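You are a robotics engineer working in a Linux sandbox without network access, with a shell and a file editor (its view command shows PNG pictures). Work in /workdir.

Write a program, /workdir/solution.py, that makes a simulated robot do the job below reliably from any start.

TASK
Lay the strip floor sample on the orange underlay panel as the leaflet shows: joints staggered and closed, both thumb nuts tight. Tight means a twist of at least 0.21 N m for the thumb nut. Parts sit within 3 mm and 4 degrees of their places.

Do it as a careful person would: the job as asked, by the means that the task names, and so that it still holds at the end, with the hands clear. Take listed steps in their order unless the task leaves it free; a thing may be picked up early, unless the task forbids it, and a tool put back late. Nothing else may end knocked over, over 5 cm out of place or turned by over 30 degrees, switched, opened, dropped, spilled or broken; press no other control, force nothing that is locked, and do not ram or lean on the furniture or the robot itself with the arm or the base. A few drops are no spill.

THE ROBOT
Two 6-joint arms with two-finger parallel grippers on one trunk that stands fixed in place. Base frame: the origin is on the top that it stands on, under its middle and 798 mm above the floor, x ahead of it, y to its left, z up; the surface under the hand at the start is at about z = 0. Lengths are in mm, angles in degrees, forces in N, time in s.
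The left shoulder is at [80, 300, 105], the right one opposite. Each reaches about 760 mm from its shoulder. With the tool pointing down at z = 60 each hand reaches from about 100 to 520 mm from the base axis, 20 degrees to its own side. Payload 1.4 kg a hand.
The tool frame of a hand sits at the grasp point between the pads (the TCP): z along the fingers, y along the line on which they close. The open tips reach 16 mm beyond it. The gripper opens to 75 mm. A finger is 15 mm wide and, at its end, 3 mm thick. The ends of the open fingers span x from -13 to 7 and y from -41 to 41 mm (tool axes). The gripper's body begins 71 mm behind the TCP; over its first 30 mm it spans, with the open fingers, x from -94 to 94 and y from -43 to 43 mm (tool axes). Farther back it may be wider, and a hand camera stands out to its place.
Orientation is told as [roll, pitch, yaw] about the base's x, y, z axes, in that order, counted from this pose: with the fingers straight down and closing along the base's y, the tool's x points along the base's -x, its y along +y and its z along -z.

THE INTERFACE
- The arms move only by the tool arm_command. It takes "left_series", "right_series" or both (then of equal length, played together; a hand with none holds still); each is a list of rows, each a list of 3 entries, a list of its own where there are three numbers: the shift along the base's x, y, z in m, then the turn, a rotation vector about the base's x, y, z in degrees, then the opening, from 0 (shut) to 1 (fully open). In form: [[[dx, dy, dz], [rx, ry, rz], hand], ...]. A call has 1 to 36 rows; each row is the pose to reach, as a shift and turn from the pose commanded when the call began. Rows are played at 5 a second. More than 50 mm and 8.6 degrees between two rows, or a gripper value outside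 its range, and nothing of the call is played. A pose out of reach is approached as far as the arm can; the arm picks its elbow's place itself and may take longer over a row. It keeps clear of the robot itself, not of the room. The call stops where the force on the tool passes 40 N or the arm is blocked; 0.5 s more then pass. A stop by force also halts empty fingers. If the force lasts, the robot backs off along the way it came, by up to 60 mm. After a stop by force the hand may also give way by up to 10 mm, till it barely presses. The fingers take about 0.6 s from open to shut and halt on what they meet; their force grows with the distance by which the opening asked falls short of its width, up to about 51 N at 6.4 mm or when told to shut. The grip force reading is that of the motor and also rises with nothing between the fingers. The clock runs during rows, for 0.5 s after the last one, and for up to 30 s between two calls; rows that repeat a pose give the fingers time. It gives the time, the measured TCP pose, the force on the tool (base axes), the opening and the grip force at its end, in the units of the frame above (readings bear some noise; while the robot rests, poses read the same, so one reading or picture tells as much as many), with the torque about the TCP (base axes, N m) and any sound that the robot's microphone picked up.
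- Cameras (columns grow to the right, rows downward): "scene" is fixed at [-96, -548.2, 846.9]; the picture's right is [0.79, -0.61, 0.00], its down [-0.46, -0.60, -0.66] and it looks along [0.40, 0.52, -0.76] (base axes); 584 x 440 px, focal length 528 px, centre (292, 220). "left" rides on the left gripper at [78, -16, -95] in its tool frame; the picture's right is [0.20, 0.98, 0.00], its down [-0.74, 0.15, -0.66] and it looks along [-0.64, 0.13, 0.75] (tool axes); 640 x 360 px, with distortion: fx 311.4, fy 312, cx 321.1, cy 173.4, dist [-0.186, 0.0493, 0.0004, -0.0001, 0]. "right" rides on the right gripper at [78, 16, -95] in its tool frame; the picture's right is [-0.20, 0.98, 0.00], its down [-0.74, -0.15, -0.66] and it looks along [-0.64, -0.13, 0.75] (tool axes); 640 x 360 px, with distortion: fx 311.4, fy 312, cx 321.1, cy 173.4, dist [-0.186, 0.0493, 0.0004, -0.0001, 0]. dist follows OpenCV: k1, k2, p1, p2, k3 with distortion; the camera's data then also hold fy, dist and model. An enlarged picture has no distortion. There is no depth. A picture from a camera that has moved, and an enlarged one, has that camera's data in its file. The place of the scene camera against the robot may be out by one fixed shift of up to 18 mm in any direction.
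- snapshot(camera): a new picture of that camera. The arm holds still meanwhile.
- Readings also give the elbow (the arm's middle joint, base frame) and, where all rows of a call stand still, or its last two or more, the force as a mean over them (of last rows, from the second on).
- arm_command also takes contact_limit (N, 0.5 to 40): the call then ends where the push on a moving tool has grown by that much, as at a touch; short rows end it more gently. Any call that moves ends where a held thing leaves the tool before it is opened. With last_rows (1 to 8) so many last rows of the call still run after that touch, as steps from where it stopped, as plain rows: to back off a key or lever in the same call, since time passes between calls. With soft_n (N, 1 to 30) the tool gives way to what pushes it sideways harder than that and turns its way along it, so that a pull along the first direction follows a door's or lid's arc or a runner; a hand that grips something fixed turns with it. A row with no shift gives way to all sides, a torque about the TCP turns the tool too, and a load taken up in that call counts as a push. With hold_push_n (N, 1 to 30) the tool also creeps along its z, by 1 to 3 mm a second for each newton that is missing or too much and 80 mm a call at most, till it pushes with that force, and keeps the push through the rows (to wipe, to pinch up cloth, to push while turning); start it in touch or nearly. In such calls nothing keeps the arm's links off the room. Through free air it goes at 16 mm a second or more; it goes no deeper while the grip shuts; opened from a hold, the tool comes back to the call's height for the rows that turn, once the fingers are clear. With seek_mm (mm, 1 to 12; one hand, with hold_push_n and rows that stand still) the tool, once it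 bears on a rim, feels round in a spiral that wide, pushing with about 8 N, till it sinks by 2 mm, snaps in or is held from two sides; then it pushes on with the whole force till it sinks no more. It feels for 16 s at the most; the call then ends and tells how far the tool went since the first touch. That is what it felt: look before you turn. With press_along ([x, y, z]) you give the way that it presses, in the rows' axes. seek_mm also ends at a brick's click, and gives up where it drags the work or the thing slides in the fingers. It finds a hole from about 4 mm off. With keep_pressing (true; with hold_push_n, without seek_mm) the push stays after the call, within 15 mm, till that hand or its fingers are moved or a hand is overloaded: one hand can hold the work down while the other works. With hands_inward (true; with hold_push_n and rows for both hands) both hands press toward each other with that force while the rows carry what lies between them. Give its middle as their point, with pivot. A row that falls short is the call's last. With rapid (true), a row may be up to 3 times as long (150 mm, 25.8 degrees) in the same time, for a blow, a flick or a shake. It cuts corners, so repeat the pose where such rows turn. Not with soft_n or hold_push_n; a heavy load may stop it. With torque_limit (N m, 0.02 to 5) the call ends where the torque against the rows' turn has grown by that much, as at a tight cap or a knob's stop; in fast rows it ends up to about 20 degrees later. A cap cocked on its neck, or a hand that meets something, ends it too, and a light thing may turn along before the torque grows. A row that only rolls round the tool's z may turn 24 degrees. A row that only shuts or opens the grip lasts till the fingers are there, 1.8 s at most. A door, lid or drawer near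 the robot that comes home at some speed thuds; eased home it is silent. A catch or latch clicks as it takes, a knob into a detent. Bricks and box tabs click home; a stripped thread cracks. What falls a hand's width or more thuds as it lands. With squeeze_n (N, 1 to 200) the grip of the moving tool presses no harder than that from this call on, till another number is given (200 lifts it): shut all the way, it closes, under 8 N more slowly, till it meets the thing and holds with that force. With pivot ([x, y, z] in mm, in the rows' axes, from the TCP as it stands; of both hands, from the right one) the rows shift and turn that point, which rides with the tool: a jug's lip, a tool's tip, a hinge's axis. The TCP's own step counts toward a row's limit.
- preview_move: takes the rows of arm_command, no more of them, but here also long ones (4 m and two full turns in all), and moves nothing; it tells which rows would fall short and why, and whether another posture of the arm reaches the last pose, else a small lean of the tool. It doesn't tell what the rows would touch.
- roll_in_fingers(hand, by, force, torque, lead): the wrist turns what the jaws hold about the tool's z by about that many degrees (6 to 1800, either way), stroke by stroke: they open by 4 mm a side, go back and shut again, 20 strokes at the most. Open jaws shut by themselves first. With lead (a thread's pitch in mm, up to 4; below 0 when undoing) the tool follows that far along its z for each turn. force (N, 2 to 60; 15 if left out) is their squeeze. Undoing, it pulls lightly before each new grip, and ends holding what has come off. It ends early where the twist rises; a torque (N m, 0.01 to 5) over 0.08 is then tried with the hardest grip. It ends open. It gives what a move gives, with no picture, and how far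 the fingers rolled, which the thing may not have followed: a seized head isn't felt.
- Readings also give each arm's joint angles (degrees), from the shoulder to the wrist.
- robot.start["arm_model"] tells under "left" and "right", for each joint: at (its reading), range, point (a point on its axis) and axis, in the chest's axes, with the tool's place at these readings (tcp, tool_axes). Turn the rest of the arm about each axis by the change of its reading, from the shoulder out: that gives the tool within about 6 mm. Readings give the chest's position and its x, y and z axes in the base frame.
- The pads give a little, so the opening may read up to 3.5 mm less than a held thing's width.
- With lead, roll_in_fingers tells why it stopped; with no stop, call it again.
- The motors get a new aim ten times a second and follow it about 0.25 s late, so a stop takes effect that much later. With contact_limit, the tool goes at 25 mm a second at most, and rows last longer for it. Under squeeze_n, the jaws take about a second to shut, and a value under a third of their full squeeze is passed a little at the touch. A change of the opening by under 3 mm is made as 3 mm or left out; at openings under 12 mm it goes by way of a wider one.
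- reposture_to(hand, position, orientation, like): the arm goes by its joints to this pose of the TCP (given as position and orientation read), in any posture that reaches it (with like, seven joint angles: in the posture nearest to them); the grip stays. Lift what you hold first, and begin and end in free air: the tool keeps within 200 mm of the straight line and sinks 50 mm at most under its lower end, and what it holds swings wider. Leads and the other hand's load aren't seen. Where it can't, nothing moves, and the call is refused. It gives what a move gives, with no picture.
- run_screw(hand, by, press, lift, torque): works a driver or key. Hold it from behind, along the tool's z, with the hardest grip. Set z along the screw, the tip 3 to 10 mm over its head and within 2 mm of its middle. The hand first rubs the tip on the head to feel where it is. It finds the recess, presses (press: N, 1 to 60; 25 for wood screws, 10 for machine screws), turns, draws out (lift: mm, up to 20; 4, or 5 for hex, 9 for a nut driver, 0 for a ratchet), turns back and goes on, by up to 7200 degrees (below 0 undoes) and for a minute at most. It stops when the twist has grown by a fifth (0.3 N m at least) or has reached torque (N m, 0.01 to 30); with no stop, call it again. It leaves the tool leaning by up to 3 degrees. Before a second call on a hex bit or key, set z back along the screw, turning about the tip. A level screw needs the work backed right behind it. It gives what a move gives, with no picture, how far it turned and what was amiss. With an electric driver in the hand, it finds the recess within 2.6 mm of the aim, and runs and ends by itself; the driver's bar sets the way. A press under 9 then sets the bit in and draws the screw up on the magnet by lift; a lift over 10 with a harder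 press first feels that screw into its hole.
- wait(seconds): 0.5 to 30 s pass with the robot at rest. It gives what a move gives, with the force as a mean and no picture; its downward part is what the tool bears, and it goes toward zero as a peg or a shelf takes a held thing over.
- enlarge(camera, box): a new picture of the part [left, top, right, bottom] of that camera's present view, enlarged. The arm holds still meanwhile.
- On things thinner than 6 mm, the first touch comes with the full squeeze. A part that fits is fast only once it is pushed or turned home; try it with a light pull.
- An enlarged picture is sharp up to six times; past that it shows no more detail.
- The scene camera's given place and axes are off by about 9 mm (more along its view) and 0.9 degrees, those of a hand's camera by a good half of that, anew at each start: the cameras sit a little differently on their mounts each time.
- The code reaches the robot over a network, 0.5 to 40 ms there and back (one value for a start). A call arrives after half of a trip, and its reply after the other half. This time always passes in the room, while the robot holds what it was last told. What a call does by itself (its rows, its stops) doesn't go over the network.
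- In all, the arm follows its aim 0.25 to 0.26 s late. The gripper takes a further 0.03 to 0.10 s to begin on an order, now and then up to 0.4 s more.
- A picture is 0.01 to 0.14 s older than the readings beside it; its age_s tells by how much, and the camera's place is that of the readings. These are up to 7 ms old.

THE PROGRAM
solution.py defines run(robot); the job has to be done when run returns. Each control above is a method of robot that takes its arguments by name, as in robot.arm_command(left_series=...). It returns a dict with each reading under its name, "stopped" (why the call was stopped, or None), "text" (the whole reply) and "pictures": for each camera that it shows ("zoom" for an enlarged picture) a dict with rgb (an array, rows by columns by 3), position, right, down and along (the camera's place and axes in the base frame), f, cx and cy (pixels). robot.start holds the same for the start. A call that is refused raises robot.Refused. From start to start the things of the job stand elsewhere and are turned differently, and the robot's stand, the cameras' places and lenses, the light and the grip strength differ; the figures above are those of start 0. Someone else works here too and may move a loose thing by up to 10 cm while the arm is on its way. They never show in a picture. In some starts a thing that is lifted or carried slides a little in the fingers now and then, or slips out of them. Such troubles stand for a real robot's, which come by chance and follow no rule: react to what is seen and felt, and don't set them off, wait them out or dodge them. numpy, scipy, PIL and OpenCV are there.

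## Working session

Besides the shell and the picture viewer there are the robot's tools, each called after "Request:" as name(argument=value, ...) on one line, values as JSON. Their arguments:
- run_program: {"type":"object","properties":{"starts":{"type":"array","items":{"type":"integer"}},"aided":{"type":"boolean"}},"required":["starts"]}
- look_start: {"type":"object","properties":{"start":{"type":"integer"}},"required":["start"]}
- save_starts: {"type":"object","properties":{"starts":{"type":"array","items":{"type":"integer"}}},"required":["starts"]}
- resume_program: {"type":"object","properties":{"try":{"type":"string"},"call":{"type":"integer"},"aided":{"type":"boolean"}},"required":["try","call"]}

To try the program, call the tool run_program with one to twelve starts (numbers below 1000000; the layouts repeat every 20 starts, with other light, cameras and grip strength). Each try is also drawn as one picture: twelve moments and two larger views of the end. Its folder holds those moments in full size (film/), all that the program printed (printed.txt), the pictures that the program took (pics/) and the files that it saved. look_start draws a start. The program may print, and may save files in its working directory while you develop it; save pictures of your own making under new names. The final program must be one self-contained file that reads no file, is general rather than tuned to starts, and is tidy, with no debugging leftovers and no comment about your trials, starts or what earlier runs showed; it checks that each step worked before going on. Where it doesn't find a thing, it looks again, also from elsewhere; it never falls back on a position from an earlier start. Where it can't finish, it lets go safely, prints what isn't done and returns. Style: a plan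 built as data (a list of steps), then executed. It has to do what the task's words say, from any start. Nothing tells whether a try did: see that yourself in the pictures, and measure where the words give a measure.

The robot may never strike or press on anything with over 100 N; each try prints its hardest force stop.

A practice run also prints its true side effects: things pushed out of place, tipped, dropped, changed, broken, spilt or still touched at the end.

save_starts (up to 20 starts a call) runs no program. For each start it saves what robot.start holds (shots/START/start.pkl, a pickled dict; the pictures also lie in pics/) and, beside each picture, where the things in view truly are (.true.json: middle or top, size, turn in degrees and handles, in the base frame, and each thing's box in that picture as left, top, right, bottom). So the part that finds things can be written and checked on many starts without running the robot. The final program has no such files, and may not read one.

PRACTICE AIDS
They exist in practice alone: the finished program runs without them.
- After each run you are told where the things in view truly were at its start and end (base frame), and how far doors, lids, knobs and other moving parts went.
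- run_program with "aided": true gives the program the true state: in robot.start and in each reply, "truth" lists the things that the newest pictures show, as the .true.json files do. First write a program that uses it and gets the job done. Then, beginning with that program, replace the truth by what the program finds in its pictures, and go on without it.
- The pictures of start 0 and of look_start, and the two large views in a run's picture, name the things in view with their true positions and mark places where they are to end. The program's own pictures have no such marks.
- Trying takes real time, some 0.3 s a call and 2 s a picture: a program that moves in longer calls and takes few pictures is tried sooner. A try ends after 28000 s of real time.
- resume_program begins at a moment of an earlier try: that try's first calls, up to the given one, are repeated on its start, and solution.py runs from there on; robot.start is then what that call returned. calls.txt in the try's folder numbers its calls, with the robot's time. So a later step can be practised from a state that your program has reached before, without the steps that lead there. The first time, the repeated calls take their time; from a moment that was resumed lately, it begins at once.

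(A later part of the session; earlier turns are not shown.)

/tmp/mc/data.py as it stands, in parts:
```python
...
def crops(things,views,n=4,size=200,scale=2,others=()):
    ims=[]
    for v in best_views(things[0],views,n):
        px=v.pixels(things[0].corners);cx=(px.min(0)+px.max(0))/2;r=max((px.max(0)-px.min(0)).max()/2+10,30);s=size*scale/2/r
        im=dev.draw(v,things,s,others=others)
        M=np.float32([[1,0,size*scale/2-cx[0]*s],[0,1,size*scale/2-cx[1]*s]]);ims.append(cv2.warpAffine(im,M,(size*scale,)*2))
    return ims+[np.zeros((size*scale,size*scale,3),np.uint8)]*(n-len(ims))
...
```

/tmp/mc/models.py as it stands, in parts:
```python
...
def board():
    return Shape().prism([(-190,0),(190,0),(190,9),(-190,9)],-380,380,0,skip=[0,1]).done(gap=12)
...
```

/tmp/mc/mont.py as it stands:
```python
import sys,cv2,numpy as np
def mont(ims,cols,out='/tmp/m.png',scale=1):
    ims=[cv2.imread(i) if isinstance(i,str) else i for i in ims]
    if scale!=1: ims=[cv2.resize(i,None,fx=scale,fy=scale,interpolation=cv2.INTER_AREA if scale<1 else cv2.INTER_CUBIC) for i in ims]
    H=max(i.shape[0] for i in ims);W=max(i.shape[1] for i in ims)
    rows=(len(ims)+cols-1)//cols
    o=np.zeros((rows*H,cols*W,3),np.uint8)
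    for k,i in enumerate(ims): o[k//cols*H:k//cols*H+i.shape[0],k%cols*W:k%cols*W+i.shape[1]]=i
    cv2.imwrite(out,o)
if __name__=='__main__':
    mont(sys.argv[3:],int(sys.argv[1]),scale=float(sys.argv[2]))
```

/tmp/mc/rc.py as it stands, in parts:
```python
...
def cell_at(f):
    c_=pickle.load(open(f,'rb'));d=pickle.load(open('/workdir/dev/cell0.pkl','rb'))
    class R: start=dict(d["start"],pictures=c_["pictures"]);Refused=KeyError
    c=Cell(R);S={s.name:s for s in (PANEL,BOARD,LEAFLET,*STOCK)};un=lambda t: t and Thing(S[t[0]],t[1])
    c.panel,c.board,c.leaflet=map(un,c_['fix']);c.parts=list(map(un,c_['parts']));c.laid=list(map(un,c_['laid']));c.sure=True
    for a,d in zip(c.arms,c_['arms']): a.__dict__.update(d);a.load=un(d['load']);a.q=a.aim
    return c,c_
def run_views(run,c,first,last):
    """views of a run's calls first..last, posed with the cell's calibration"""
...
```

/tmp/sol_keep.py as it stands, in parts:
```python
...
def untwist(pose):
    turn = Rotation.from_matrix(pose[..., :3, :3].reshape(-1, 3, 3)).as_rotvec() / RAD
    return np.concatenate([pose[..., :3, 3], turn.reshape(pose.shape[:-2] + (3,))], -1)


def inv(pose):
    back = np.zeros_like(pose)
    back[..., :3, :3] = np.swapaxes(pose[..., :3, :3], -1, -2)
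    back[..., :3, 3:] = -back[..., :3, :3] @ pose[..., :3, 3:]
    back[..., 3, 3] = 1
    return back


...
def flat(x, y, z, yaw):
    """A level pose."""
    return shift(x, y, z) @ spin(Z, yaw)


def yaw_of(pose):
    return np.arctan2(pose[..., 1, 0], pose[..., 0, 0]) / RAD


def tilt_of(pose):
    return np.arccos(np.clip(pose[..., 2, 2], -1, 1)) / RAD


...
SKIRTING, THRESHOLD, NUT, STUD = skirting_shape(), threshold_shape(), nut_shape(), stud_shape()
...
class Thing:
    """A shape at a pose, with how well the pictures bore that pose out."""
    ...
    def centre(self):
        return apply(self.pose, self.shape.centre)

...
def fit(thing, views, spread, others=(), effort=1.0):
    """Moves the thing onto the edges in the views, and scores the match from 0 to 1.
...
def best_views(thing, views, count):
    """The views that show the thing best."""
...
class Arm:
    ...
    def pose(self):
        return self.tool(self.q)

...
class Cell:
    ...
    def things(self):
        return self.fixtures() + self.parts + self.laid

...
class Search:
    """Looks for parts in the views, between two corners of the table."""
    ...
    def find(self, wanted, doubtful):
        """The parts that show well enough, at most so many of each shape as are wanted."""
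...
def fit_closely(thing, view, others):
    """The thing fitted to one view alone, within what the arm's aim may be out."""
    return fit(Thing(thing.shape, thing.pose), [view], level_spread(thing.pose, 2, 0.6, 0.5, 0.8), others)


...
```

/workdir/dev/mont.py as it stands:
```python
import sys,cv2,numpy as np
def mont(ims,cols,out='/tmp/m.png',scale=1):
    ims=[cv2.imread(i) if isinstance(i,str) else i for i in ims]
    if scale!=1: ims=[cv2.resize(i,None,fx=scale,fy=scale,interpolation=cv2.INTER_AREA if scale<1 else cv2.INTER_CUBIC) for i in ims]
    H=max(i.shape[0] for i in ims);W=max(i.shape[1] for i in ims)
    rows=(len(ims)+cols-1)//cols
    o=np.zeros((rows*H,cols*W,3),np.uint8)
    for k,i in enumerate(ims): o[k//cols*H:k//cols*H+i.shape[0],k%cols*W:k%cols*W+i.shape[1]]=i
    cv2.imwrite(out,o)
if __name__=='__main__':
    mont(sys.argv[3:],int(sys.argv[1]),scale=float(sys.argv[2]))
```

View /tmp/m.png

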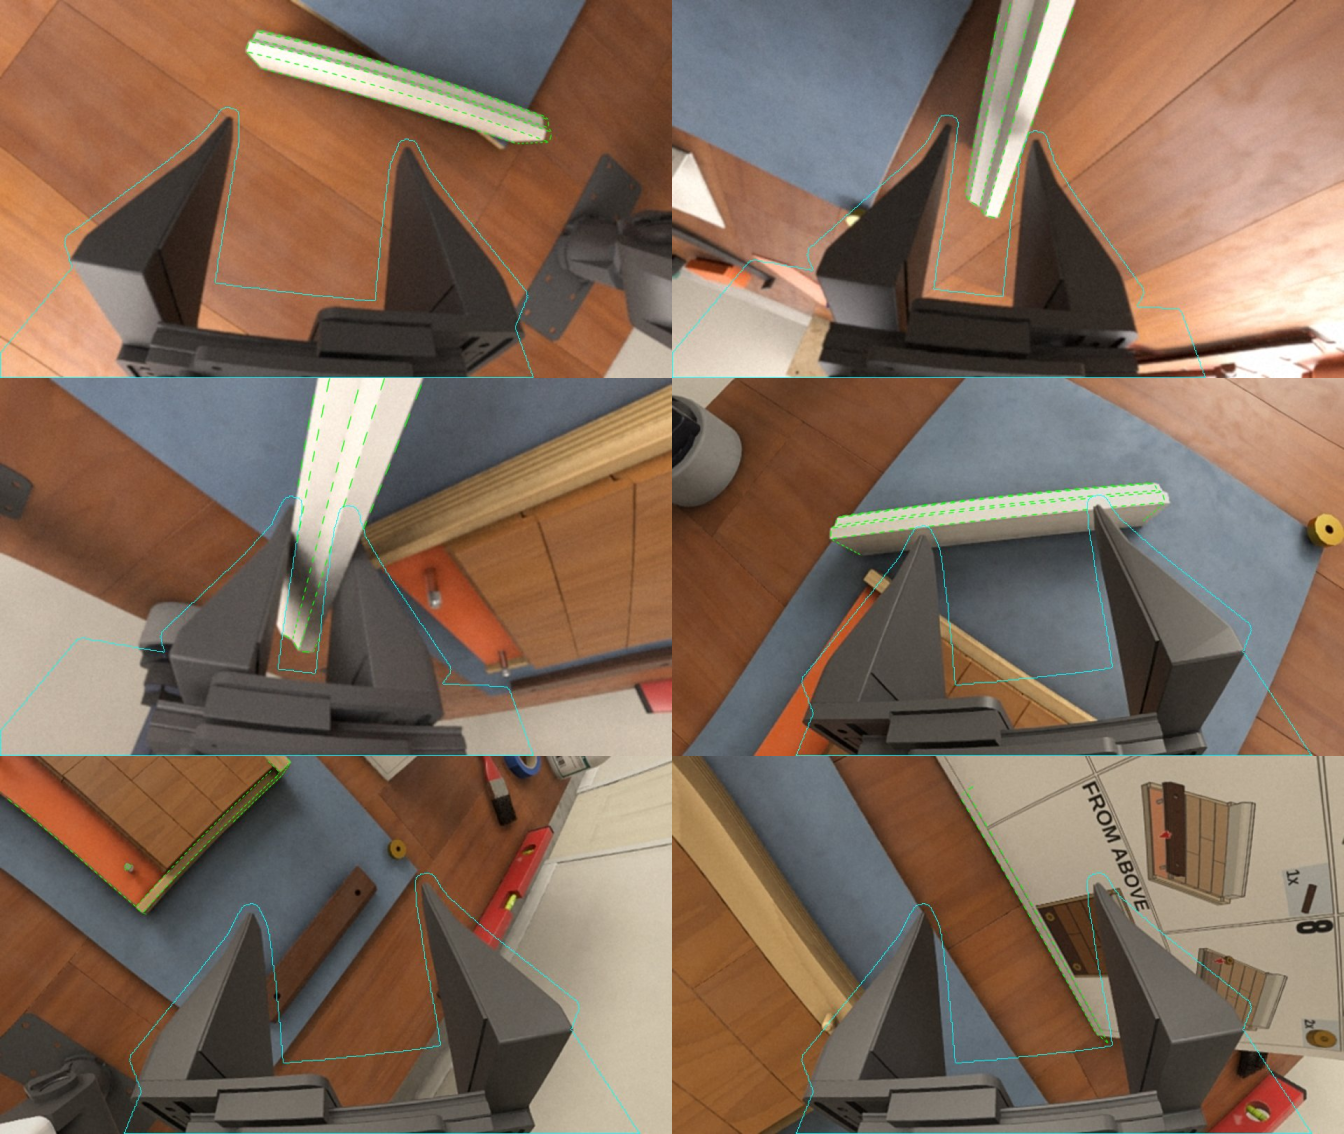

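```bash
cd /workdir/dev; cat rc.py; cat r2.py; ls ../runs/027_start506/pics | wc -l; ls ../runs/027_start506/pics | sed -n '190,200p'; ls ../runs/027_start506/ck*; cat ../runs/027_start506/pics/$(ls ../runs/027_start506/pics | sed -n '190p' | sed 's/\..*/.json/') | head -c 900
```

```text
from data import *
def cell_at(f):
    c_=pickle.load(open(f,'rb'));d=pickle.load(open('/workdir/dev/cell0.pkl','rb'))
    class R: start=dict(d["start"],pictures=c_["pictures"]);Refused=KeyError
    c=Cell(R);S={s.name:s for s in (PANEL,BOARD,LEAFLET,*STOCK)};un=lambda t: t and Thing(S[t[0]],t[1])
    c.panel,c.board,c.leaflet=map(un,c_['fix']);c.parts=list(map(un,c_['parts']));c.laid=list(map(un,c_['laid']));c.sure=True
    for a,d in zip(c.arms,c_['arms']): a.__dict__.update(d);a.load=un(d['load']);a.q=a.aim
    return c,c_
def run_views(run,c,first,last):
    """views of a run's calls first..last, posed with the cell's calibration"""
    import os,cv2
    M=pickle.load(open(run+'/mot.pkl','rb'));T={int(l.split()[0]):float(l.split()[1]) for l in open(run+'/calls.txt') if l.split()[0].isdigit()}
    V=[];S=[int(l.split()[0]) for l in open(run+'/calls.txt') if 'snapshot' in l]
    F=sorted((f for f in glob.glob(run+'/pics/*.json') if '/000_' not in f),key=lambda f:int(os.path.basename(f).split('_')[0]))
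    for n,f in zip(S[-len(F):],F):
        name=os.path.basename(f)[:-5].split('_')[1]
        if not first<=n<=last or name not in('left','right'): continue
        a=c.arms[name=='right'];m=[m for m in M if m['arm']==name and m['clock']<=T[n]+.06][-1]
        pic=dict(json.load(open(f)),rgb=cv2.imread(f[:-5]+'.png')[:,:,::-1])
        a.width=m['width'];a.drift=np.eye(4);v=View(pic,a.camera(m['q']));v.arm,v.q,v.n,v.t,v.width=a,m['q'],n,T[n],m['width'];v.cover(a.blinds(False),2);V.append(v)
    return V
def ck_before(run,call):
    return [f for f in sorted(glob.glob(run+'/ck_*.pkl')) if int(f[-8:-4])<=call][-1]
from rc import *
import os,cv2,sys
def surveys():
    for n in range(100,116):
        c,V,d=load(n);c2=cached(n);c.board,c.leaflet,c.parts=c2.board,c2.leaflet,c2.parts;yield n,c,V
    for run in sorted(glob.glob('/workdir/runs/02[34]_*')):
        c,k=cell_at(sorted(glob.glob(run+'/ck_*'))[0]);yield int(run[-3:]),c,run_views(run,c,0,k['n'])
if __name__=='__main__':
  for n,c,V in surveys():
    sk=[p for p in c.parts if p.shape is SKIRTING] or [Thing(SKIRTING,flat(320,396,9,0))]
    m=c.panel.centre;o=Overhead(m-(420,620,0),m+(420,620,0),4);f=lambda r,g,b:(b-r)/(r+g+b)
    h=o.blend(V,9,f);w,b=np.nanpercentile(h,(35,93));bb=np.nanmedian(h[o.under(c.board,-10)&~o.under(c.panel,10)]);b2=np.nanpercentile(h[o.under(c.board,0)],75)
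    hs=o.blend(V,30,f);g=o.blend(V,30,lambda r,g,b:g);loc=apply(inv(flat(*sk[0].centre,yaw_of(sk[0].pose))),o.points(30));u=(abs(loc[...,0])<110)&(abs(loc[...,1])<10)
    print(n,np.array([w,b,bb,b2,np.nanmedian(hs[u]),np.nanmedian(hs[u])-b2]).round(3).tolist(),round(np.nanmedian(g[u])),round(np.nanmedian(g[o.under(c.board,-10)&~o.under(c.panel,10)])))
494
338_left.png
349_left.json
349_left.png
358_left.json
358_left.png
361_left.json
361_left.png
366_right.json
366_right.png
369_right.json
369_right.png
../runs/027_start506/ck_0092.pkl
../runs/027_start506/ck_0139.pkl
../runs/027_start506/ck_0187.pkl
../runs/027_start506/ck_0223.pkl
../runs/027_start506/ck_0274.pkl
../runs/027_start506/ck_0320.pkl
../runs/027_start506/ck_0358.pkl
../runs/027_start506/ck_0415.pkl
../runs/027_start506/ck_0489.pkl
{"position": [354.5, 46.9, 122.7], "right": [0.9819, 0.1781, -0.065], "down": [0.145, -0.4848, 0.8625], "along": [0.1221, -0.8563, -0.5018], "f": 311.4, "cx": 321.1, "cy": 173.4, "fy": 312.0, "dist": [-0.186, 0.0493, 0.0004, -0.0001, 0], "model": "radial", "age_s": 0.022}
```

```bash
cd /workdir/dev; export OMP_NUM_THREADS=1 OPENBLAS_NUM_THREADS=1; cat > r5.py <<'E'
from rc import *
import os,cv2,sys
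os.chdir('/tmp');dev.say=lambda *a:0
run='/workdir/runs/027_start506';c,k=cell_at(run+'/ck_0489.pkl');V=run_views(run,c,489,700)
print([(v.n,round(v.t)) for v in V])
V=[v for v in V if 960<v.t<1013];c.parts=[p for p in c.parts if p.shape is not SKIRTING];m=c.board.centre;dev.G['cand']=[]
S=Search(c,V,np.array([0,m[1]-600,0]),m+(370,600,0),True);F=S.find({SKIRTING:1},[])
for x in dev.G['cand']: print(x.centre.round(),round(yaw_of(x.pose)),round(tilt_of(x.pose)),round(x.score,2),np.round(x.ends,2),round(x.merit),x.seen)
t=Thing(SKIRTING,flat(319,114,9,-140));fit(t,best_views(t,V,6),(5,5,1,.5,.5,2),c.things());print(t.pose[:3,3],t.score,t.ends)
for v in best_views(t,V,6): f=fit_closely(t,v,c.things());print(v.arm.name,round(f.score,2),np.round(f.ends,2),f.seen,untwist(inv(t.pose)@f.pose))
ims=crops([t],V,6,220,others=c.things());cv2.imwrite('/tmp/m.png',np.vstack([np.hstack(ims[:3]),np.hstack(ims[3:])]))
E
python3 r5.py
```

```text
[(493, 911), (496, 914), (499, 920), (506, 934), (516, 956), (519, 960), (526, 972), (529, 975), (532, 983), (535, 986), (538, 989), (542, 996), (545, 999), (548, 1002), (551, 1005), (554, 1013), (558, 1034), (561, 1038), (566, 1046), (570, 1056), (574, 1082), (577, 1085), (581, 1092), (584, 1100), (588, 1126), (591, 1134), (595, 1142), (599, 1152), (606, 1181), (609, 1184), (613, 1194), (616, 1196), (619, 1200), (623, 1205), (626, 1208), (629, 1211), (633, 1220), (636, 1223), (640, 1246), (644, 1250), (648, 1257), (652, 1266), (656, 1290), (659, 1293), (663, 1299), (666, 1302), (670, 1328), (673, 1336), (677, 1344), (680, 1352), (687, 1384), (690, 1387), (694, 1398), (697, 1401), (700, 1404)]
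[317. 115.  40.] 40 3 0.54 [0.64 0.73] 196 600
[379. 153.  16.] -140 91 0.41 [0.13 0.16] 142 293
[264.  72.  33.] -140 1 0.4 [0.35 0.26] 130 648
[421. 205.  34.] -140 1 0.35 [0.32 0.2 ] 84 474
[232.  28.  21.] 40 89 0.35 [0.19 0.17] 75 297
[218.  15.  20.] 41 90 0.33 [0.22 0.19] 70 326
[412. 177.  20.] 31 90 0.2 [0.17 0.11] 69 533
[387. 181.  19.] -129 90 0.23 [0.23 0.21] 66 576
[251.  70.  20.] -151 90 0.24 [0.19 0.18] 55 724
[ 66. 321.   8.] -90 90 0.55 [0.24 0.48] 53 149
[315.56 116.19   7.48] 0.5080148434364944 [np.float64(0.6637378109871179), np.float64(0.814512222334286)]
left 0.56 [0.78 0.79] 199 [-0.61 -0.12  0.5   0.16 -0.26  0.  ]
left 0.6 [0.33 0.83] 171 [ 0.5  -0.29  0.2  -0.82  0.06 -0.12]
left 0.41 [0.56 0.7 ] 170 [ 0.98 -0.45  0.07 -0.17  0.03  0.02]
```

View /tmp/m.png

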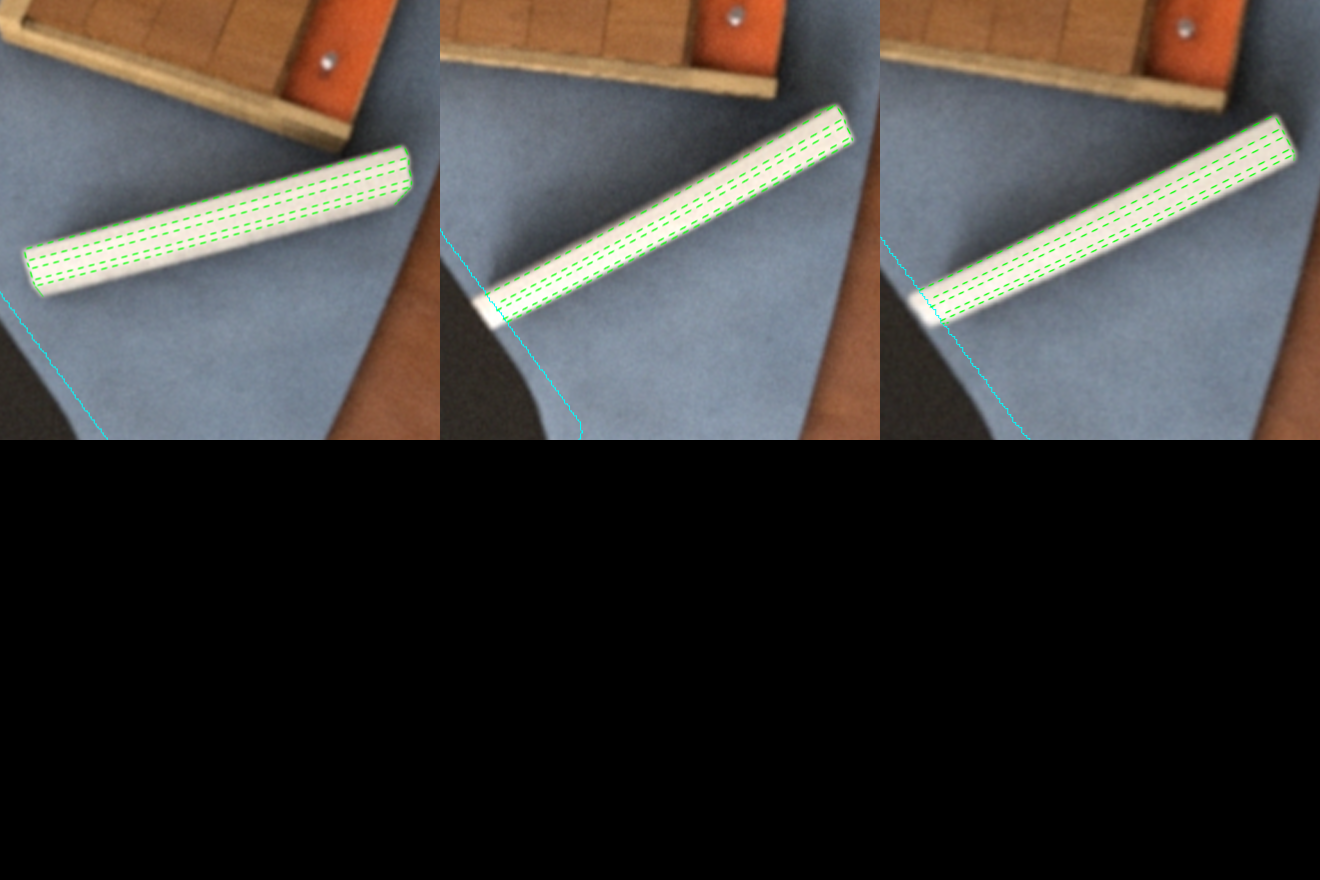

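```bash
cd /workdir; dev/lg 500 '   settle|TRUE|tighten' | awk '/STEP row 1, left/{f=1} /STEP row 1, right/{f=0} f' | head -70; echo; dev/lg 500 '   (glide|settle)|TRUE|tighten|stroke ' | grep -B8 -A6 "TROUBLE right thumb"
```

```text
STEP row 1, left strip
move long strip left 1.9 False [8.9 0. 19.61 0. -12. 0. ]
[2] inspect long strip s0.73 e[0.85 0.74] n308 [-0.2 -0.23 2.81 -0.79 -0.03 0.27] [0.78 0.78 0.65] t 173.6
move long strip left 1.9 False [8.9 0. 19.61 0. -12. 0. ]
[3] last long strip s0.90 e[0.33 0.72] n67 [0.38 0.47 -0.79 -0.38 -0.17 -0.18] 0.68 t 178.7
 glide left [-0.19 -1.01 -0.14 -0.16 0.1 -0.25] [0.1, -0.6, 0.4]
 glide left [0.34 -0.54 -0.51 -0.08 -0. -0.04] [-1.0, 0.7, -0.3]
width 49.3 50.6
 glide left [1.85 -0.26 6.53 -0.14 -0.8 -0.04] [-0.2, -0.3, -1.5]
sighting 0.68 [-25. 50. 40.] [-32. 31. 82. 65. -9. 60.]
[4] panel panel s0.89 e[0.76 0.88] n196 [1.33 -0.66 0.72 -0.01 -0.19 -0.2 ] t 191.5
[5] held long strip s0.76 e[0.33 0.79] n54 [3.13 1.39 0.55 0.07 -0.81 -0.26] t 191.5
lean 0.0
 glide left [1.3 -1.01 2.42 -0.09 -0.57 0.01] [-0.3, 0.9, -1.9]
 glide left [-0.94 0.58 -6.55 0.2 0.87 -0.13] [0.5, -0.7, 1.1]
[6] held long strip s0.85 e[0.44 0.79] n59 [-0.18 0.06 0.48 0.25 3.12 0.2 ] t 207.7
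down at [2.85 1.29 6.02 1.12 2.92 0.35]
 glide left [1.31 -0.47 3.88 -0.23 -0.37 0.15] [-0.2, 0.3, -0.8]
sighting 0.7 [-50. 25. 40.] [-31. 29. 84. 63. -12. 61.]
[7] panel panel s0.89 e[0.7 0.86] n177 [-1.17 0.82 -0.17 -0.04 -0.04 0.28] t 212.2
[8] held long strip s0.74 e[0.22 0.72] n59 [0.49 -0.07 -0.45 -0.17 -0.19 0.03] t 212.2
 glide left [0.44 -0.75 2.62 -0.2 -0.22 0. ] [0.5, -0.4, -0.6]
 glide left [-1.03 0.61 -6.19 0.16 0.72 -0.1 ] [-0.4, 0.0, 1.8]
[9] held long strip s0.89 e[0.37 0.79] n60 [-0.57 -0.03 0.32 0.1 2.26 0.19] t 228.4
down at [4.05 1.24 5.39 0.82 2.21 0.3 ]
 glide left [0.78 -1.36 3.48 -0.21 -0.28 -0.05] [0.0, -0.6, -0.9]
sighting 0.7 [-50. 25. 40.] [-30. 28. 86. 61. -14. 62.]
[10] panel panel s0.88 e[0.69 0.86] n183 [-0.24 0.31 -0.22 0.05 0.04 0.04] t 232.9
[11] held long strip s0.72 e[0.21 0.58] n61 [0.53 -0.05 -0.25 -0.27 0.05 -0.01] t 232.9
 glide left [-0.3 -1.99 1.85 -0.11 -0.31 -0.13] [0.6, -2.3, -1.1]
 glide left [-0.29 0.5 -6.38 0.04 0.53 -0.06] [0.8, 0.1, 2.3]
[12] held long strip s0.89 e[0.35 0.79] n60 [-2.08 -0.04 0.7 0.16 1.31 0.03] t 246.7
down at [3.83 0.43 6.08 0.69 1.27 0.09]
 glide left [0.99 -0.66 3.4 -0.21 -0.28 -0.04] [-0.3, -0.8, -1.6]
sighting 0.7 [-50. 25. 40.] [-30. 27. 87. 60. -15. 62.]
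[13] panel panel s0.88 e[0.68 0.87] n183 [0.3 -0.14 0.05 -0.04 0.01 0.03] t 251.0
[14] held long strip s0.74 e[0.27 0.74] n60 [1.24 -0.07 -0.22 -0.48 -0.12 0.04] t 251.0
 glide left [1.09 -0.86 2.38 -0.19 -0.34 0.02] [-0.5, 0.1, -1.1]
 glide left [-0.9 -0.3 -7.07 0.17 0.68 -0.17] [0.1, -0.5, 1.7]
[15] held long strip s0.89 e[0.31 0.78] n59 [-0.83 -0.09 -0.36 0.24 0.54 0.05] t 267.3
down at [5.91 1.03 5.7 0.92 0.38 0.22]
 glide left [0.53 0.06 3.29 -0.22 -0.27 0.07] [0.6, -0.1, -1.0]
sighting 0.71 [-50. 25. 40.] [-29. 27. 88. 60. -15. 62.]
[16] panel panel s0.88 e[0.68 0.86] n185 [0.09 -0.2 0.26 -0.02 -0.05 -0.03] t 271.6
[17] held long strip s0.90 e[0.33 0.72] n57 [0.45 -0.46 -2.42 -0.75 -2.15 0.38] t 271.6
TROUBLE row 1, left strip the long strip doesn't go down between its neighbours
[18] held long strip s0.75 e[0.33 0.3 ] n57 [0.09 -0.19 -0.79 -1.25 0.08 0.14] t 278.5
 glide left [1.72 1.32 2.5 0.27 -0.42 -0.03] [-1.7, -1.7, -1.7]
 glide left [-0.17 -0.51 -1.15 -0. -0. 0.01] [0.2, 0.4, -0.8]
 glide left [-0.72 -0.84 0.16 0.01 0.09 -0.1 ] [0.0, 0.8, -0.1]
[19] refind panel s0.79 e[0.72 0.83] n1694 [-0.46 0.09 0.17 0.1 0.15 0.06] t 341.9
move long strip left 2.7 False [7.86 0. 19.88 0. -18. 0. ]
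[20] inspect long strip s0.79 e[0.83 0.62] n274 [0.71 -0.22 -0.66 0.08 -0.77 -0.21] [0.76 0.76 0.63] t 363.1
move long strip left 2.7 False [7.86 0. 19.88 0. -18. 0. ]
[21] last long strip s0.78 e[0.33 0.39] n67 [1.35 -0.16 -0.17 -0.68 0.01 -0.2 ] 0.55 t 367.2
 glide left [0.06 -0.18 -1.7 -0.32 -0.01 -0.16] [-0.8, 0.1, 0.9]
 glide left [-0.11 -0.8 -0.99 -0.26 -0.01 0.17] [0.0, 0.8, -0.3]
width 49.3 50.8
 glide left [2.98 1.97 5.1 0.59 -0.84 0. ] [0.8, -0.3, -1.8]
sighting 0.71 [-50. 25. 40.] [-30. 27. 87. 60. -15. 62.]
[22] panel panel s0.88 e[0.7 0.87] n177 [1.89 -0.96 0.69 -0.01 -0.19 -0.23] t 385.3
[23] held long strip s0.88 e[0.28 0.69] n54 [1.63 0.72 0.29 -1.15 0.04 0.25] t 385.3
lean 0.0
 glide left [1.23 -0.83 2.45 -0.38 -0.4 -0.2 ] [0.6, 0.0, -0.5]
 glide left [-0.32 0.04 -1.93 -0.05 0.35 -0.11] [0.7, 0.3, -1.3]
[24] held long strip s0.91 e[0.33 0.74] n54 [-0.84 0.23 -0.01 1.33 -0.04 0.06] t 401.5
down at [1.68 0.66 0.93 1.68 0.01 0.17]
 glide left [-0.17 0.37 0.7 -0. -0. -0. ] [-1.0, -0.4, -0.4]
push left 72 [-0.12 -40.89 22.97 7.84 -7.86 89.58]
 glide left [0.68 0.07 0.52 -0.04 -0.1 0.16] [0.8, -0.8, -0.2]

move thumb nut left 24.3 True [7.88 2.11 17.56 -83.33 -10.97 -144.33]
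[105] inspect thumb nut s0.88 e[0.33 0.33] n111 [2.51 -0.82 2.89 0.45 3.67 -1.16] [0.83 0.83 0.46 0.43 0.39] t 1340.3
move thumb nut left 23.8 True [8.16 -0. 17.56 90. -0. 155.88]
[106] last thumb nut s0.81 e[0.33 0.33] n58 [-0.45 1.53 -0.33 -0.15 -0.53 -0.1 ] 0.81 t 1347.1
width 26.9 51.4
[107] held thumb nut s0.96 e[0.33 0.33] n20 [-0.95 0.34 -0.19 0.06 1.39 0.01] t 1360.7
move thumb nut right 4.6 False [-1. 0. 19.5 0. 0. 180. ]
[108] inspect thumb nut s0.08 e[0.33 0.33] n115 [-1.21 1.25 0.63 0.44 1.67 -0.19] [0.08 0.08] t 1382.8
TROUBLE right thumb nut the thumb nut isn't where it was
[109] refind panel s0.78 e[0.79 0.84] n840 [-0.97 0.93 0.76 -0.02 0.18 -0. ] t 1436.9
move thumb nut right 6.2 False [1.77 1.02 19.93 -1.57 5.86 29.97]
[110] inspect thumb nut s0.74 e[0.33 0.33] n116 [-0.76 -0.6 1.51 0.84 -0.18 0.28] [0.73 0.73] t 1446.7
move thumb nut right 6.5 False [1.77 1.02 19.93 -1.57 5.86 29.97]
[111] last thumb nut s0.74 e[0.33 0.33] n59 [0.19 0.18 -0.18 0.1 -0.02 0.01] 0.74 t 1450.2
width 28.6 50.9
```

```bash
cd /workdir; dev/lg 501 '   (glide|settle)|TRUE|tighten|stroke ' | grep -B12 -A9 "TROUBLE thresh"; dev/lg 501 '   (glide|settle)|TRUE|tighten|stroke ' | grep -B3 -A3 "TROUBLE row"; dev/lg 518 '   (glide|settle)|TRUE|tighten|stroke ' | grep -B3 -A3 "TROUBLE row";  dev/lg 515 '   (settle)|TRUE|tighten|stroke ' | grep -B9 -A4 "TROUBLE row"
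```

```text
[111] held threshold bar s0.89 e[0.49 0.33] n83 [0.07 -0.02 -0.08 0.01 -0.02 0.04] t 1187.2
[112] held threshold bar s0.74 e[0.71 0.33] n87 [0.14 -0.39 -0.07 -0.29 -1.66 -0.33] t 1204.6
on pins at [1.96 1.16 27.32 0.26 0.25 -0.28]
sighting 1.92 [50. 50. 14.] [34. -11. 131. 36. 37. -46.]
[113] panel panel s0.84 e[0.65 0.33] n36 [-0.66 -1.06 -0.18 -0.12 0.04 0.11] t 1209.5
[114] held threshold bar s0.82 e[0.65 0.33] n91 [-0.36 0.64 1.26 1.05 -0.58 0.31] t 1209.5
[115] held threshold bar s0.76 e[0.77 0.33] n94 [0.14 -0.22 0.16 0.58 -1.88 -0.1 ] t 1226.8
on pins at [-10.92 0.58 27.41 0.96 -0.27 -0.34]
sighting 4.33 [-0. -0. 25.] [32. -10. 132. 36. 41. -46.]
[116] panel panel s0.00 e[0.] n0 [0. 0. 0. 0. 0. 0.] t 1231.5
[117] panel panel s0.00 e[0.] n0 [0. 0. 0. 0. 0. 0.] t 1235.0
[118] panel panel s0.00 e[0.] n0 [0. 0. 0. 0. 0. 0.] t 1238.7
TROUBLE threshold bar the panel isn't where it was
 sway left [-0.82 -0.2 0.18] [-48. -7. 95. 77. 33. 106.]
[119] refind panel s0.74 e[0.81 0.61] n832 [3.12 0.01 -0.79 -0.12 0.04 -1.01] t 1288.5
[120] held threshold bar s0.74 e[0.47 0.33] n92 [-0.44 0.42 0.26 0.31 0.05 0.42] t 1295.5
move threshold bar right 3.5 False [3.15 -0. 22.46 37.42 -0. 176.07]
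[121] inspect threshold bar s0.62 e[0.82 0.56] n280 [2.24 0.92 -1.48 0.29 -0.43 0.03] [0.91 0.91 0.65] t 1321.6
move threshold bar right 3.1 False [-22.86 -0. 22.38 28.16 -0. 177.78]
[122] last threshold bar s0.93 e[0.8 0.33] n83 [0.98 -0.62 0.84 -0.06 0.5 0.29] 0.5 t 1326.1
width 48.3 52.3
sighting 1.59 [50. 50. 25.] [49. -1. 116. 51. 12. -37.]
[2] inspect long strip s0.65 e[0.52 0.46] n289 [-1.58 -0.23 -4.53 -0.08 0.46 -0.33] [0.69 0.64 0.54] t 165.8
move long strip right 2.7 False [2.14 -0. 22.88 28.16 -0. 177.78]
[3] last long strip s0.19 e[0.33 0.33] n71 [-0.6 -0.91 0.04 0.12 0.16 -0.37] 0.21 t 170.8
TROUBLE row 1, left strip the long strip isn't where it was
[4] refind panel s0.77 e[0.75 0.76] n1491 [0.97 0.5 -0.36 0.13 -0.1 -0.24] t 232.0
move long strip right 3.2 False [2.14 -0. 19.88 28.16 -0. 177.78]
[5] inspect long strip s0.63 e[0.8 0.76] n245 [0.59 0.83 2.27 -0.2 0.33 -0.04] [0.89 0.89 0.73] t 245.9
STEP row 3, right strip
move short strip right 14.5 True [-1. 0. 18.5 0. 0. 180. ]
[43] inspect short strip s0.09 e[0.2 0.06] n140 [-0.91 3.68 -0.15 0. -0.01 -0.58] [0.12 0.07 0.06] t 593.1
TROUBLE row 3, right strip the short strip isn't where it was
[44] refind panel s0.75 e[0.73 0.8 ] n1369 [0.26 0.14 -0.5 0.24 0.24 0.06] t 647.6
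move short strip right 15.6 True [1.1 -0. 19.61 18.82 -0. 179.01]
[45] inspect short strip s0.79 e[0.8 0.74] n133 [-0.81 1.03 -0.95 0.5 -0.08 -0.2 ] [0.88 0.88 0.76] t 664.6
STEP row 4, left strip
move short strip None inf True None
[53] inspect short strip s0.68 e[0.73 0.81] n216 [-0.98 5.67 -0.39 -0.41 -1.98 179.91] [0.8 0.65 0.64] t 713.7
move short strip None inf True None
shove 1 34.199999999999996 (0, np.float64(-35.625)) [608.71 -298.42 16.11] -81.11638266051541
push right 0 [-44.17 36.45 28.23 44.42 -1.58 0.22]
 glide right [1.63 -0.24 0.62 0.04 -0.17 0.21] [0.3, 0.2, 0.0]
 glide right [-7.03 -1.77 -7.59 -0.31 1.95 -0.23] [0.7, -1.1, 0.8]
 glide right [-0.46 -1.64 -2.88 -0.23 0.45 -0.29] [-1.3, -1.0, 0.3]
TROUBLE row 4, left strip the short strip had to be pushed within reach
[54] refind panel s0.74 e[0.68 0.73] n1236 [0.01 0.08 0.34 -0.11 0.03 -0.09] t 785.1
move short strip right 18.4 True [-14.04 -0.8 22.07 -28.01 -7.72 176.85]
[55] inspect short strip s0.73 e[0.79 0.79] n190 [1.53 -1.23 2.54 -0.34 -0.06 -0.41] [0.77 0.77 0.58] t 797.0
move short strip right 18.3 True [-14.04 -0.8 22.07 -28.01 -7.72 176.85]
```

```bash
cd /workdir; d=runs/027_start500; python3 dev/mont.py 2 0.7 $d/n005* $d/n006* $d/n014* $d/n015* $d/n023* $d/n024*; cp /tmp/m.png /tmp/m1.png; dev/lg 501 '   settle|TRUE|tighten|stroke ' | awk '/STEP thresh/{f=1} /STEP left/{f=0} f' | head -62
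```

```text
STEP threshold bar
move threshold bar right 1.7 False [-22.86 -0. 22.38 28.16 -0. 177.78]
[78] inspect threshold bar s0.61 e[0.68 0.74] n284 [0.05 -0.02 0.93 1.66 0.51 -0.26] [0.77 0.78 0.65] t 943.5
move threshold bar right 1.7 False [-22.86 -0. 22.38 28.16 -0. 177.78]
[79] last threshold bar s0.70 e[0.66 0.33] n83 [0.49 -1.25 0.38 0.1 0.11 0.45] 0.43 t 949.0
 glide right [-0.62 0.41 -1.06 0.08 0.27 0.21] [1.7, -1.5, 0.6]
 glide right [-0.09 -0.14 0.59 -0.02 -0.11 -0.09] [0.8, -1.1, 1.4]
width 48.3 53.2
 glide right [1.38 -1.39 5.66 -0.42 -0.59 -0.07] [-1.1, -0.1, -1.6]
sighting 1.59 [50. 50. 25.] [49. -1. 117. 51. 12. -37.]
[80] panel panel s0.77 e[0.66 0.33] n58 [-3.61 1.12 0.53 0.3 0.19 1.1 ] t 965.1
[81] held threshold bar s0.95 e[0.5 0.33] n70 [-1.23 -0.74 0.41 -0.56 -0.15 0.07] t 965.1
lean 0.0
 glide right [0.77 0.53 2.95 0.24 -0.5 0.03] [0.3, 0.3, -0.7]
 glide right [-0.47 -0.19 -3.86 -0.13 0.46 0.04] [-0.2, 1.0, 0.5]
[82] held threshold bar s0.94 e[0.77 0.33] n70 [0.81 -0.05 1.44 0.89 -3.22 -0.47] t 982.7
on pins at [0.57 0.57 23.05 1.35 -3.09 -0.52]
 glide right [0.9 0.49 2.59 0.4 -0.1 -0.13] [0.4, 0.1, -1.9]
sighting 1.64 [50. 50. 40.] [48. -3. 119. 48. 15. -40.]
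[83] panel panel s0.79 e[0.56 0.33] n42 [0.94 0.63 -0.2 0.04 0.02 -0.18] t 987.0
[84] held threshold bar s0.95 e[0.5 0.33] n72 [-0.62 -0.04 -0. -0.12 -0.18 -0.02] t 987.0
 glide right [0.95 1.51 2.79 0.33 -0.5 0.01] [-0.6, -0.2, -0.5]
 glide right [-0.39 -0.21 -2.5 -0.05 0.34 0.03] [0.7, 1.1, 1.6]
[85] held threshold bar s0.96 e[0.78 0.33] n72 [1.4 0.08 1.96 1.11 -4.12 -0.33] t 1003.9
on pins at [1.21 0.61 22.27 1.45 -4.17 -0.27]
 glide right [-0.1 0.19 0.78 0.1 -0.19 0.03] [-0.8, -0.7, -1.7]
sighting 1.71 [50. 50. 40.] [45. -5. 122. 45. 19. -41.]
[86] panel panel s0.83 e[0.61 0.33] n40 [0.03 -0.14 -0.19 0.04 0.09 -0.1 ] t 1008.3
[87] held threshold bar s0.95 e[0.5 0.33] n73 [-0.49 0.03 -0.1 0.13 -0.02 0.01] t 1008.3
 glide right [1.36 1.77 2.16 0.41 -0.35 0.07] [1.1, 1.1, -1.5]
 glide right [-0.76 -1.26 -5.62 -0.57 0.21 -0.07] [-0.1, -0.2, 0.4]
[88] held threshold bar s0.77 e[0.65 0.33] n76 [0.29 -0.21 0.26 0.26 -2.63 -0.29] t 1025.2
on pins at [0.83 0.57 23.37 0.39 -2.05 -0.17]
 glide right [0.58 0.39 1.98 -0.01 -0.36 0.03] [-0.1, 0.0, -1.6]
sighting 1.75 [50. 50. 14.] [43. -7. 124. 44. 22. -43.]
[89] panel panel s0.84 e[0.6 0.33] n40 [0.12 -0.89 -0.19 -0.14 0.06 -0.32] t 1030.1
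[90] held threshold bar s0.94 e[0.5 0.33] n75 [-0.1 0.29 1.17 0.62 -0.78 0.14] t 1030.1
 glide right [0.85 1.65 3.03 0.55 -0.26 -0.19] [-0.2, 0.6, -0.7]
 glide right [0.2 -1.52 -10.17 -0.83 0.47 -0.02] [-0.3, -1.1, 3.9]
[91] held threshold bar s0.94 e[0.49 0.33] n75 [0.62 0.12 0.5 0.53 -1.1 -0.01] t 1047.5
on pins at [-3.19 0.12 28.19 1.01 -0.28 -0. ]
 glide right [-0.5 -0.23 2.5 0.19 -0.35 0.01] [-0.6, -0.7, -1.7]
sighting 1.78 [50. 50. 14.] [42. -7. 124. 43. 24. -43.]
[92] panel panel s0.83 e[0.59 0.33] n40 [-0.38 -0.6 -0.24 -0.01 0.09 -0.06] t 1052.5
[93] held threshold bar s0.92 e[0.48 0.33] n74 [-0.02 0.01 -0.01 0.02 -0.01 0.02] t 1052.5
 glide right [0.55 1.14 2.47 0.42 -0.25 -0.02] [0.4, 0.0, -1.4]
 glide right [0.69 -1.12 -10.24 -0.85 0.56 -0.08] [-0.6, -1.1, 7.0]
[94] held threshold bar s0.94 e[0.5 0.33] n78 [0.23 0.1 0.52 0.37 -1.19 -0.01] t 1069.9
on pins at [-1. -2.08 28.27 0.94 -0.35 -0.04]
 glide right [1.3 0.67 2.89 0.29 -0.35 -0. ] [0.3, 1.4, -1.1]
sighting 1.79 [50. 50. 25.] [41. -7. 125. 42. 26. -43.]
[95] panel panel s0.84 e[0.62 0.33] n35 [0.45 0.7 -0.24 0.07 0.02 -0.07] t 1075.0
[96] held threshold bar s0.92 e[0.48 0.33] n77 [-0.6 0.01 -0.06 0.08 -0.06 0.02] t 1075.0
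 glide right [0.99 1.02 3. 0.55 -0.41 0.13] [0.4, -0.3, -1.7]
 glide right [-0.15 -1.85 -10.61 -1.1 0.75 -0. ] [-0.4, -0.3, 4.6]
[97] held threshold bar s0.94 e[0.51 0.33] n77 [0.41 0.09 0.71 0.4 -1.6 0.01] t 1092.4
on pins at [-1.82 2.53 28.75 1.17 -0.52 -0.01]
 glide right [0.96 1.17 3.28 0.28 -0.51 0.08] [0.2, -0.1, -1.4]
sighting 1.8 [50. 50. 25.] [40. -8. 126. 41. 28. -43.]
[98] panel panel s0.87 e[0.72 0.33] n39 [0.46 -1.26 0.23 -0.13 0.11 -0.16] t 1097.4
[99] held threshold bar s0.94 e[0.51 0.33] n76 [0.12 -0.02 -0. -0.05 -0. 0.04] t 1097.4
 glide right [2.19 0.81 2.78 0.42 -0.48 -0.11] [0.4, 0.3, -1.0]
```

View /tmp/m1.png

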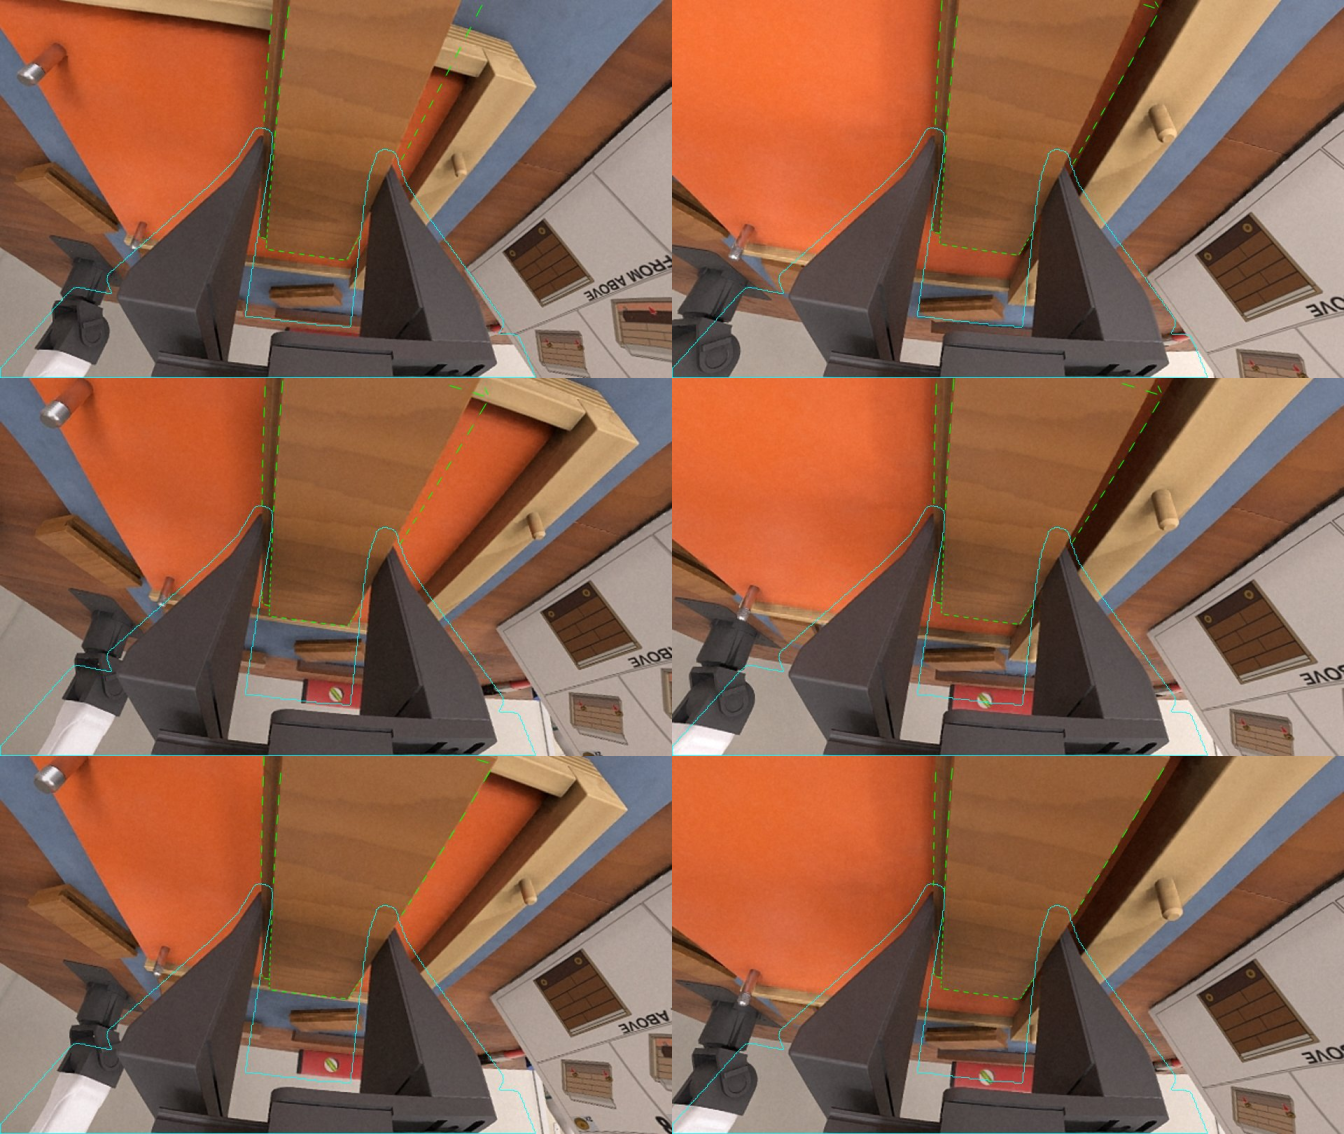

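```bash
cd /workdir; d=runs/027_start501; python3 dev/mont.py 2 0.7 $d/n080* $d/n081* $d/n083* $d/n082* $d/n123* $d/n124*; dev/lg 501 '   (glide|settle)|TRUE|tighten|stroke ' | awk '/^.122/{f=1} /STEP left/{f=0} f' | head -20; echo; for s in 500 501 503 506 510 512 514 515 516 517 518 519; do echo $s $(dev/lg $s | awk '/^STEP/{st=$2} /^sighting/{printf "%s:%s ",substr(st,1,3),$2}' | sed -E 's/row:0[.0-9]* //g') pins $(grep -c "on pins" runs/027_start$s/log.txt) down $(grep -c "down at" runs/027_start$s/log.txt) push $(grep -c "^push" runs/027_start$s/log.txt) first $(grep -c "first turn" runs/027_start$s/log.txt); done
```

```text
[122] last threshold bar s0.93 e[0.8 0.33] n83 [0.98 -0.62 0.84 -0.06 0.5 0.29] 0.5 t 1326.1
width 48.3 52.3
sighting 1.59 [50. 50. 25.] [49. -1. 116. 51. 12. -37.]
[123] panel panel s0.78 e[0.64 0.33] n58 [-2.53 0.13 0.6 0.4 0.2 0.68] t 1338.8
[124] held threshold bar s0.94 e[0.51 0.33] n70 [-0.12 -0.41 0.42 0.14 0.18 0.01] t 1338.8
lean 0.0
[125] held threshold bar s0.96 e[0.77 0.33] n69 [0.05 0.07 -0.08 0.13 0.1 -0. ] t 1356.3
on pins at [0.5 0.07 17.38 -0.06 0.2 -0.15]
[126] panel panel s0.78 e[0.89 0.93] n236 [3.69 -2.53 0.91 -0.1 -0.1 -0.73] t 1365.5
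[127] panel panel s0.82 e[0.9 0.9] n200 [-0.57 1.35 0.91 0.07 0.03 -0.02] t 1368.6
[128] laid threshold bar s0.78 e[0.6 0.56] n330 [-1.14 0.75 4.41 0.93 -0.14 -0.16] t 1368.6
laid at [-1.14 0.75 4.41 0.93 -0.14 -0.16]
[129] panel panel s0.67 e[0.81 0.75] n172 [-0.39 0.3 1.11 0.25 0.08 -0.05] t 1385.1
[130] panel panel s0.83 e[0.83 0.69] n75 [0.5 1.08 0.13 -0.27 0.08 -0.19] t 1389.5
[131] laid threshold bar s0.76 e[0.42 0.77] n304 [-0.63 1.76 3.73 0.11 0.76 -0.14] t 1389.5
laid at [-0.63 1.76 3.73 0.11 0.76 -0.14]
[132] panel panel s0.89 e[0.87 0.85] n108 [-1.43 2.42 0.42 -0.02 0.21 0.04] t 1406.8
[133] panel panel s0.82 e[0.83 0.85] n55 [-0.1 1.53 0.65 -0.1 -0.01 0. ] t 1410.1
[134] laid threshold bar s0.79 e[0.78 0.74] n235 [-0.01 0.91 -0.01 0.26 0.25 -0.36] t 1410.1
laid at [-0.01 0.91 -0.01 0.26 0.25 -0.36]

500 row:1.15 row:1.04 ski:1.21 thr:1.71 lef:0.91 lef:0.91 rig:0.66 pins 2 down 12 push 8 first 3
501 row:1.03 row:1.13 ski:1.14 ski:1.15 thr:1.59 thr:1.64 thr:1.71 thr:1.75 thr:1.78 thr:1.79 thr:1.8 thr:1.83 thr:1.84 thr:1.87 thr:1.89 thr:1.92 thr:4.33 thr:1.59 lef:0.74 rig:1.12 pins 15 down 8 push 9 first 2
503 ski:1.15 ski:1.19 ski:1.73 thr:1.5 lef:0.96 rig:0.78 pins 4 down 8 push 9 first 2
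506 pins 0 down 8 push 13 first 0
510 row:1.13 ski:1.4 ski:1.34 thr:1.65 thr:1.66 lef:0.87 rig:0.67 pins 4 down 8 push 9 first 2
512 row:1.05 ski:1.07 thr:0.96 lef:1.17 pins 2 down 9 push 12 first 1
514 row:1.21 ski:1.3 thr:1.59 lef:0.85 rig:1.14 pins 2 down 8 push 14 first 2
515 row:1.04 row:1.07 ski:1.25 thr:1.74 lef:0.7 rig:0.99 pins 2 down 8 push 11 first 2
516 row:1.05 row:1.17 ski:1.32 thr:1.7 lef:0.66 rig:0.64 pins 2 down 8 push 13 first 2
517 row:1.19 ski:1.28 thr:1.21 lef:0.87 rig:1.21 pins 2 down 8 push 18 first 2
518 row:1.55 ski:1.12 ski:1.13 ski:1.13 ski:1.14 thr:1.31 lef:0.64 rig:0.97 pins 5 down 8 push 12 first 2
519 row:1.06 ski:1.13 thr:1.08 thr:1.06 thr:1.07 thr:1.07 lef:1.03 lef:1.02 lef:1.01 rig:1.19 pins 5 down 9 push 12 first 4
```

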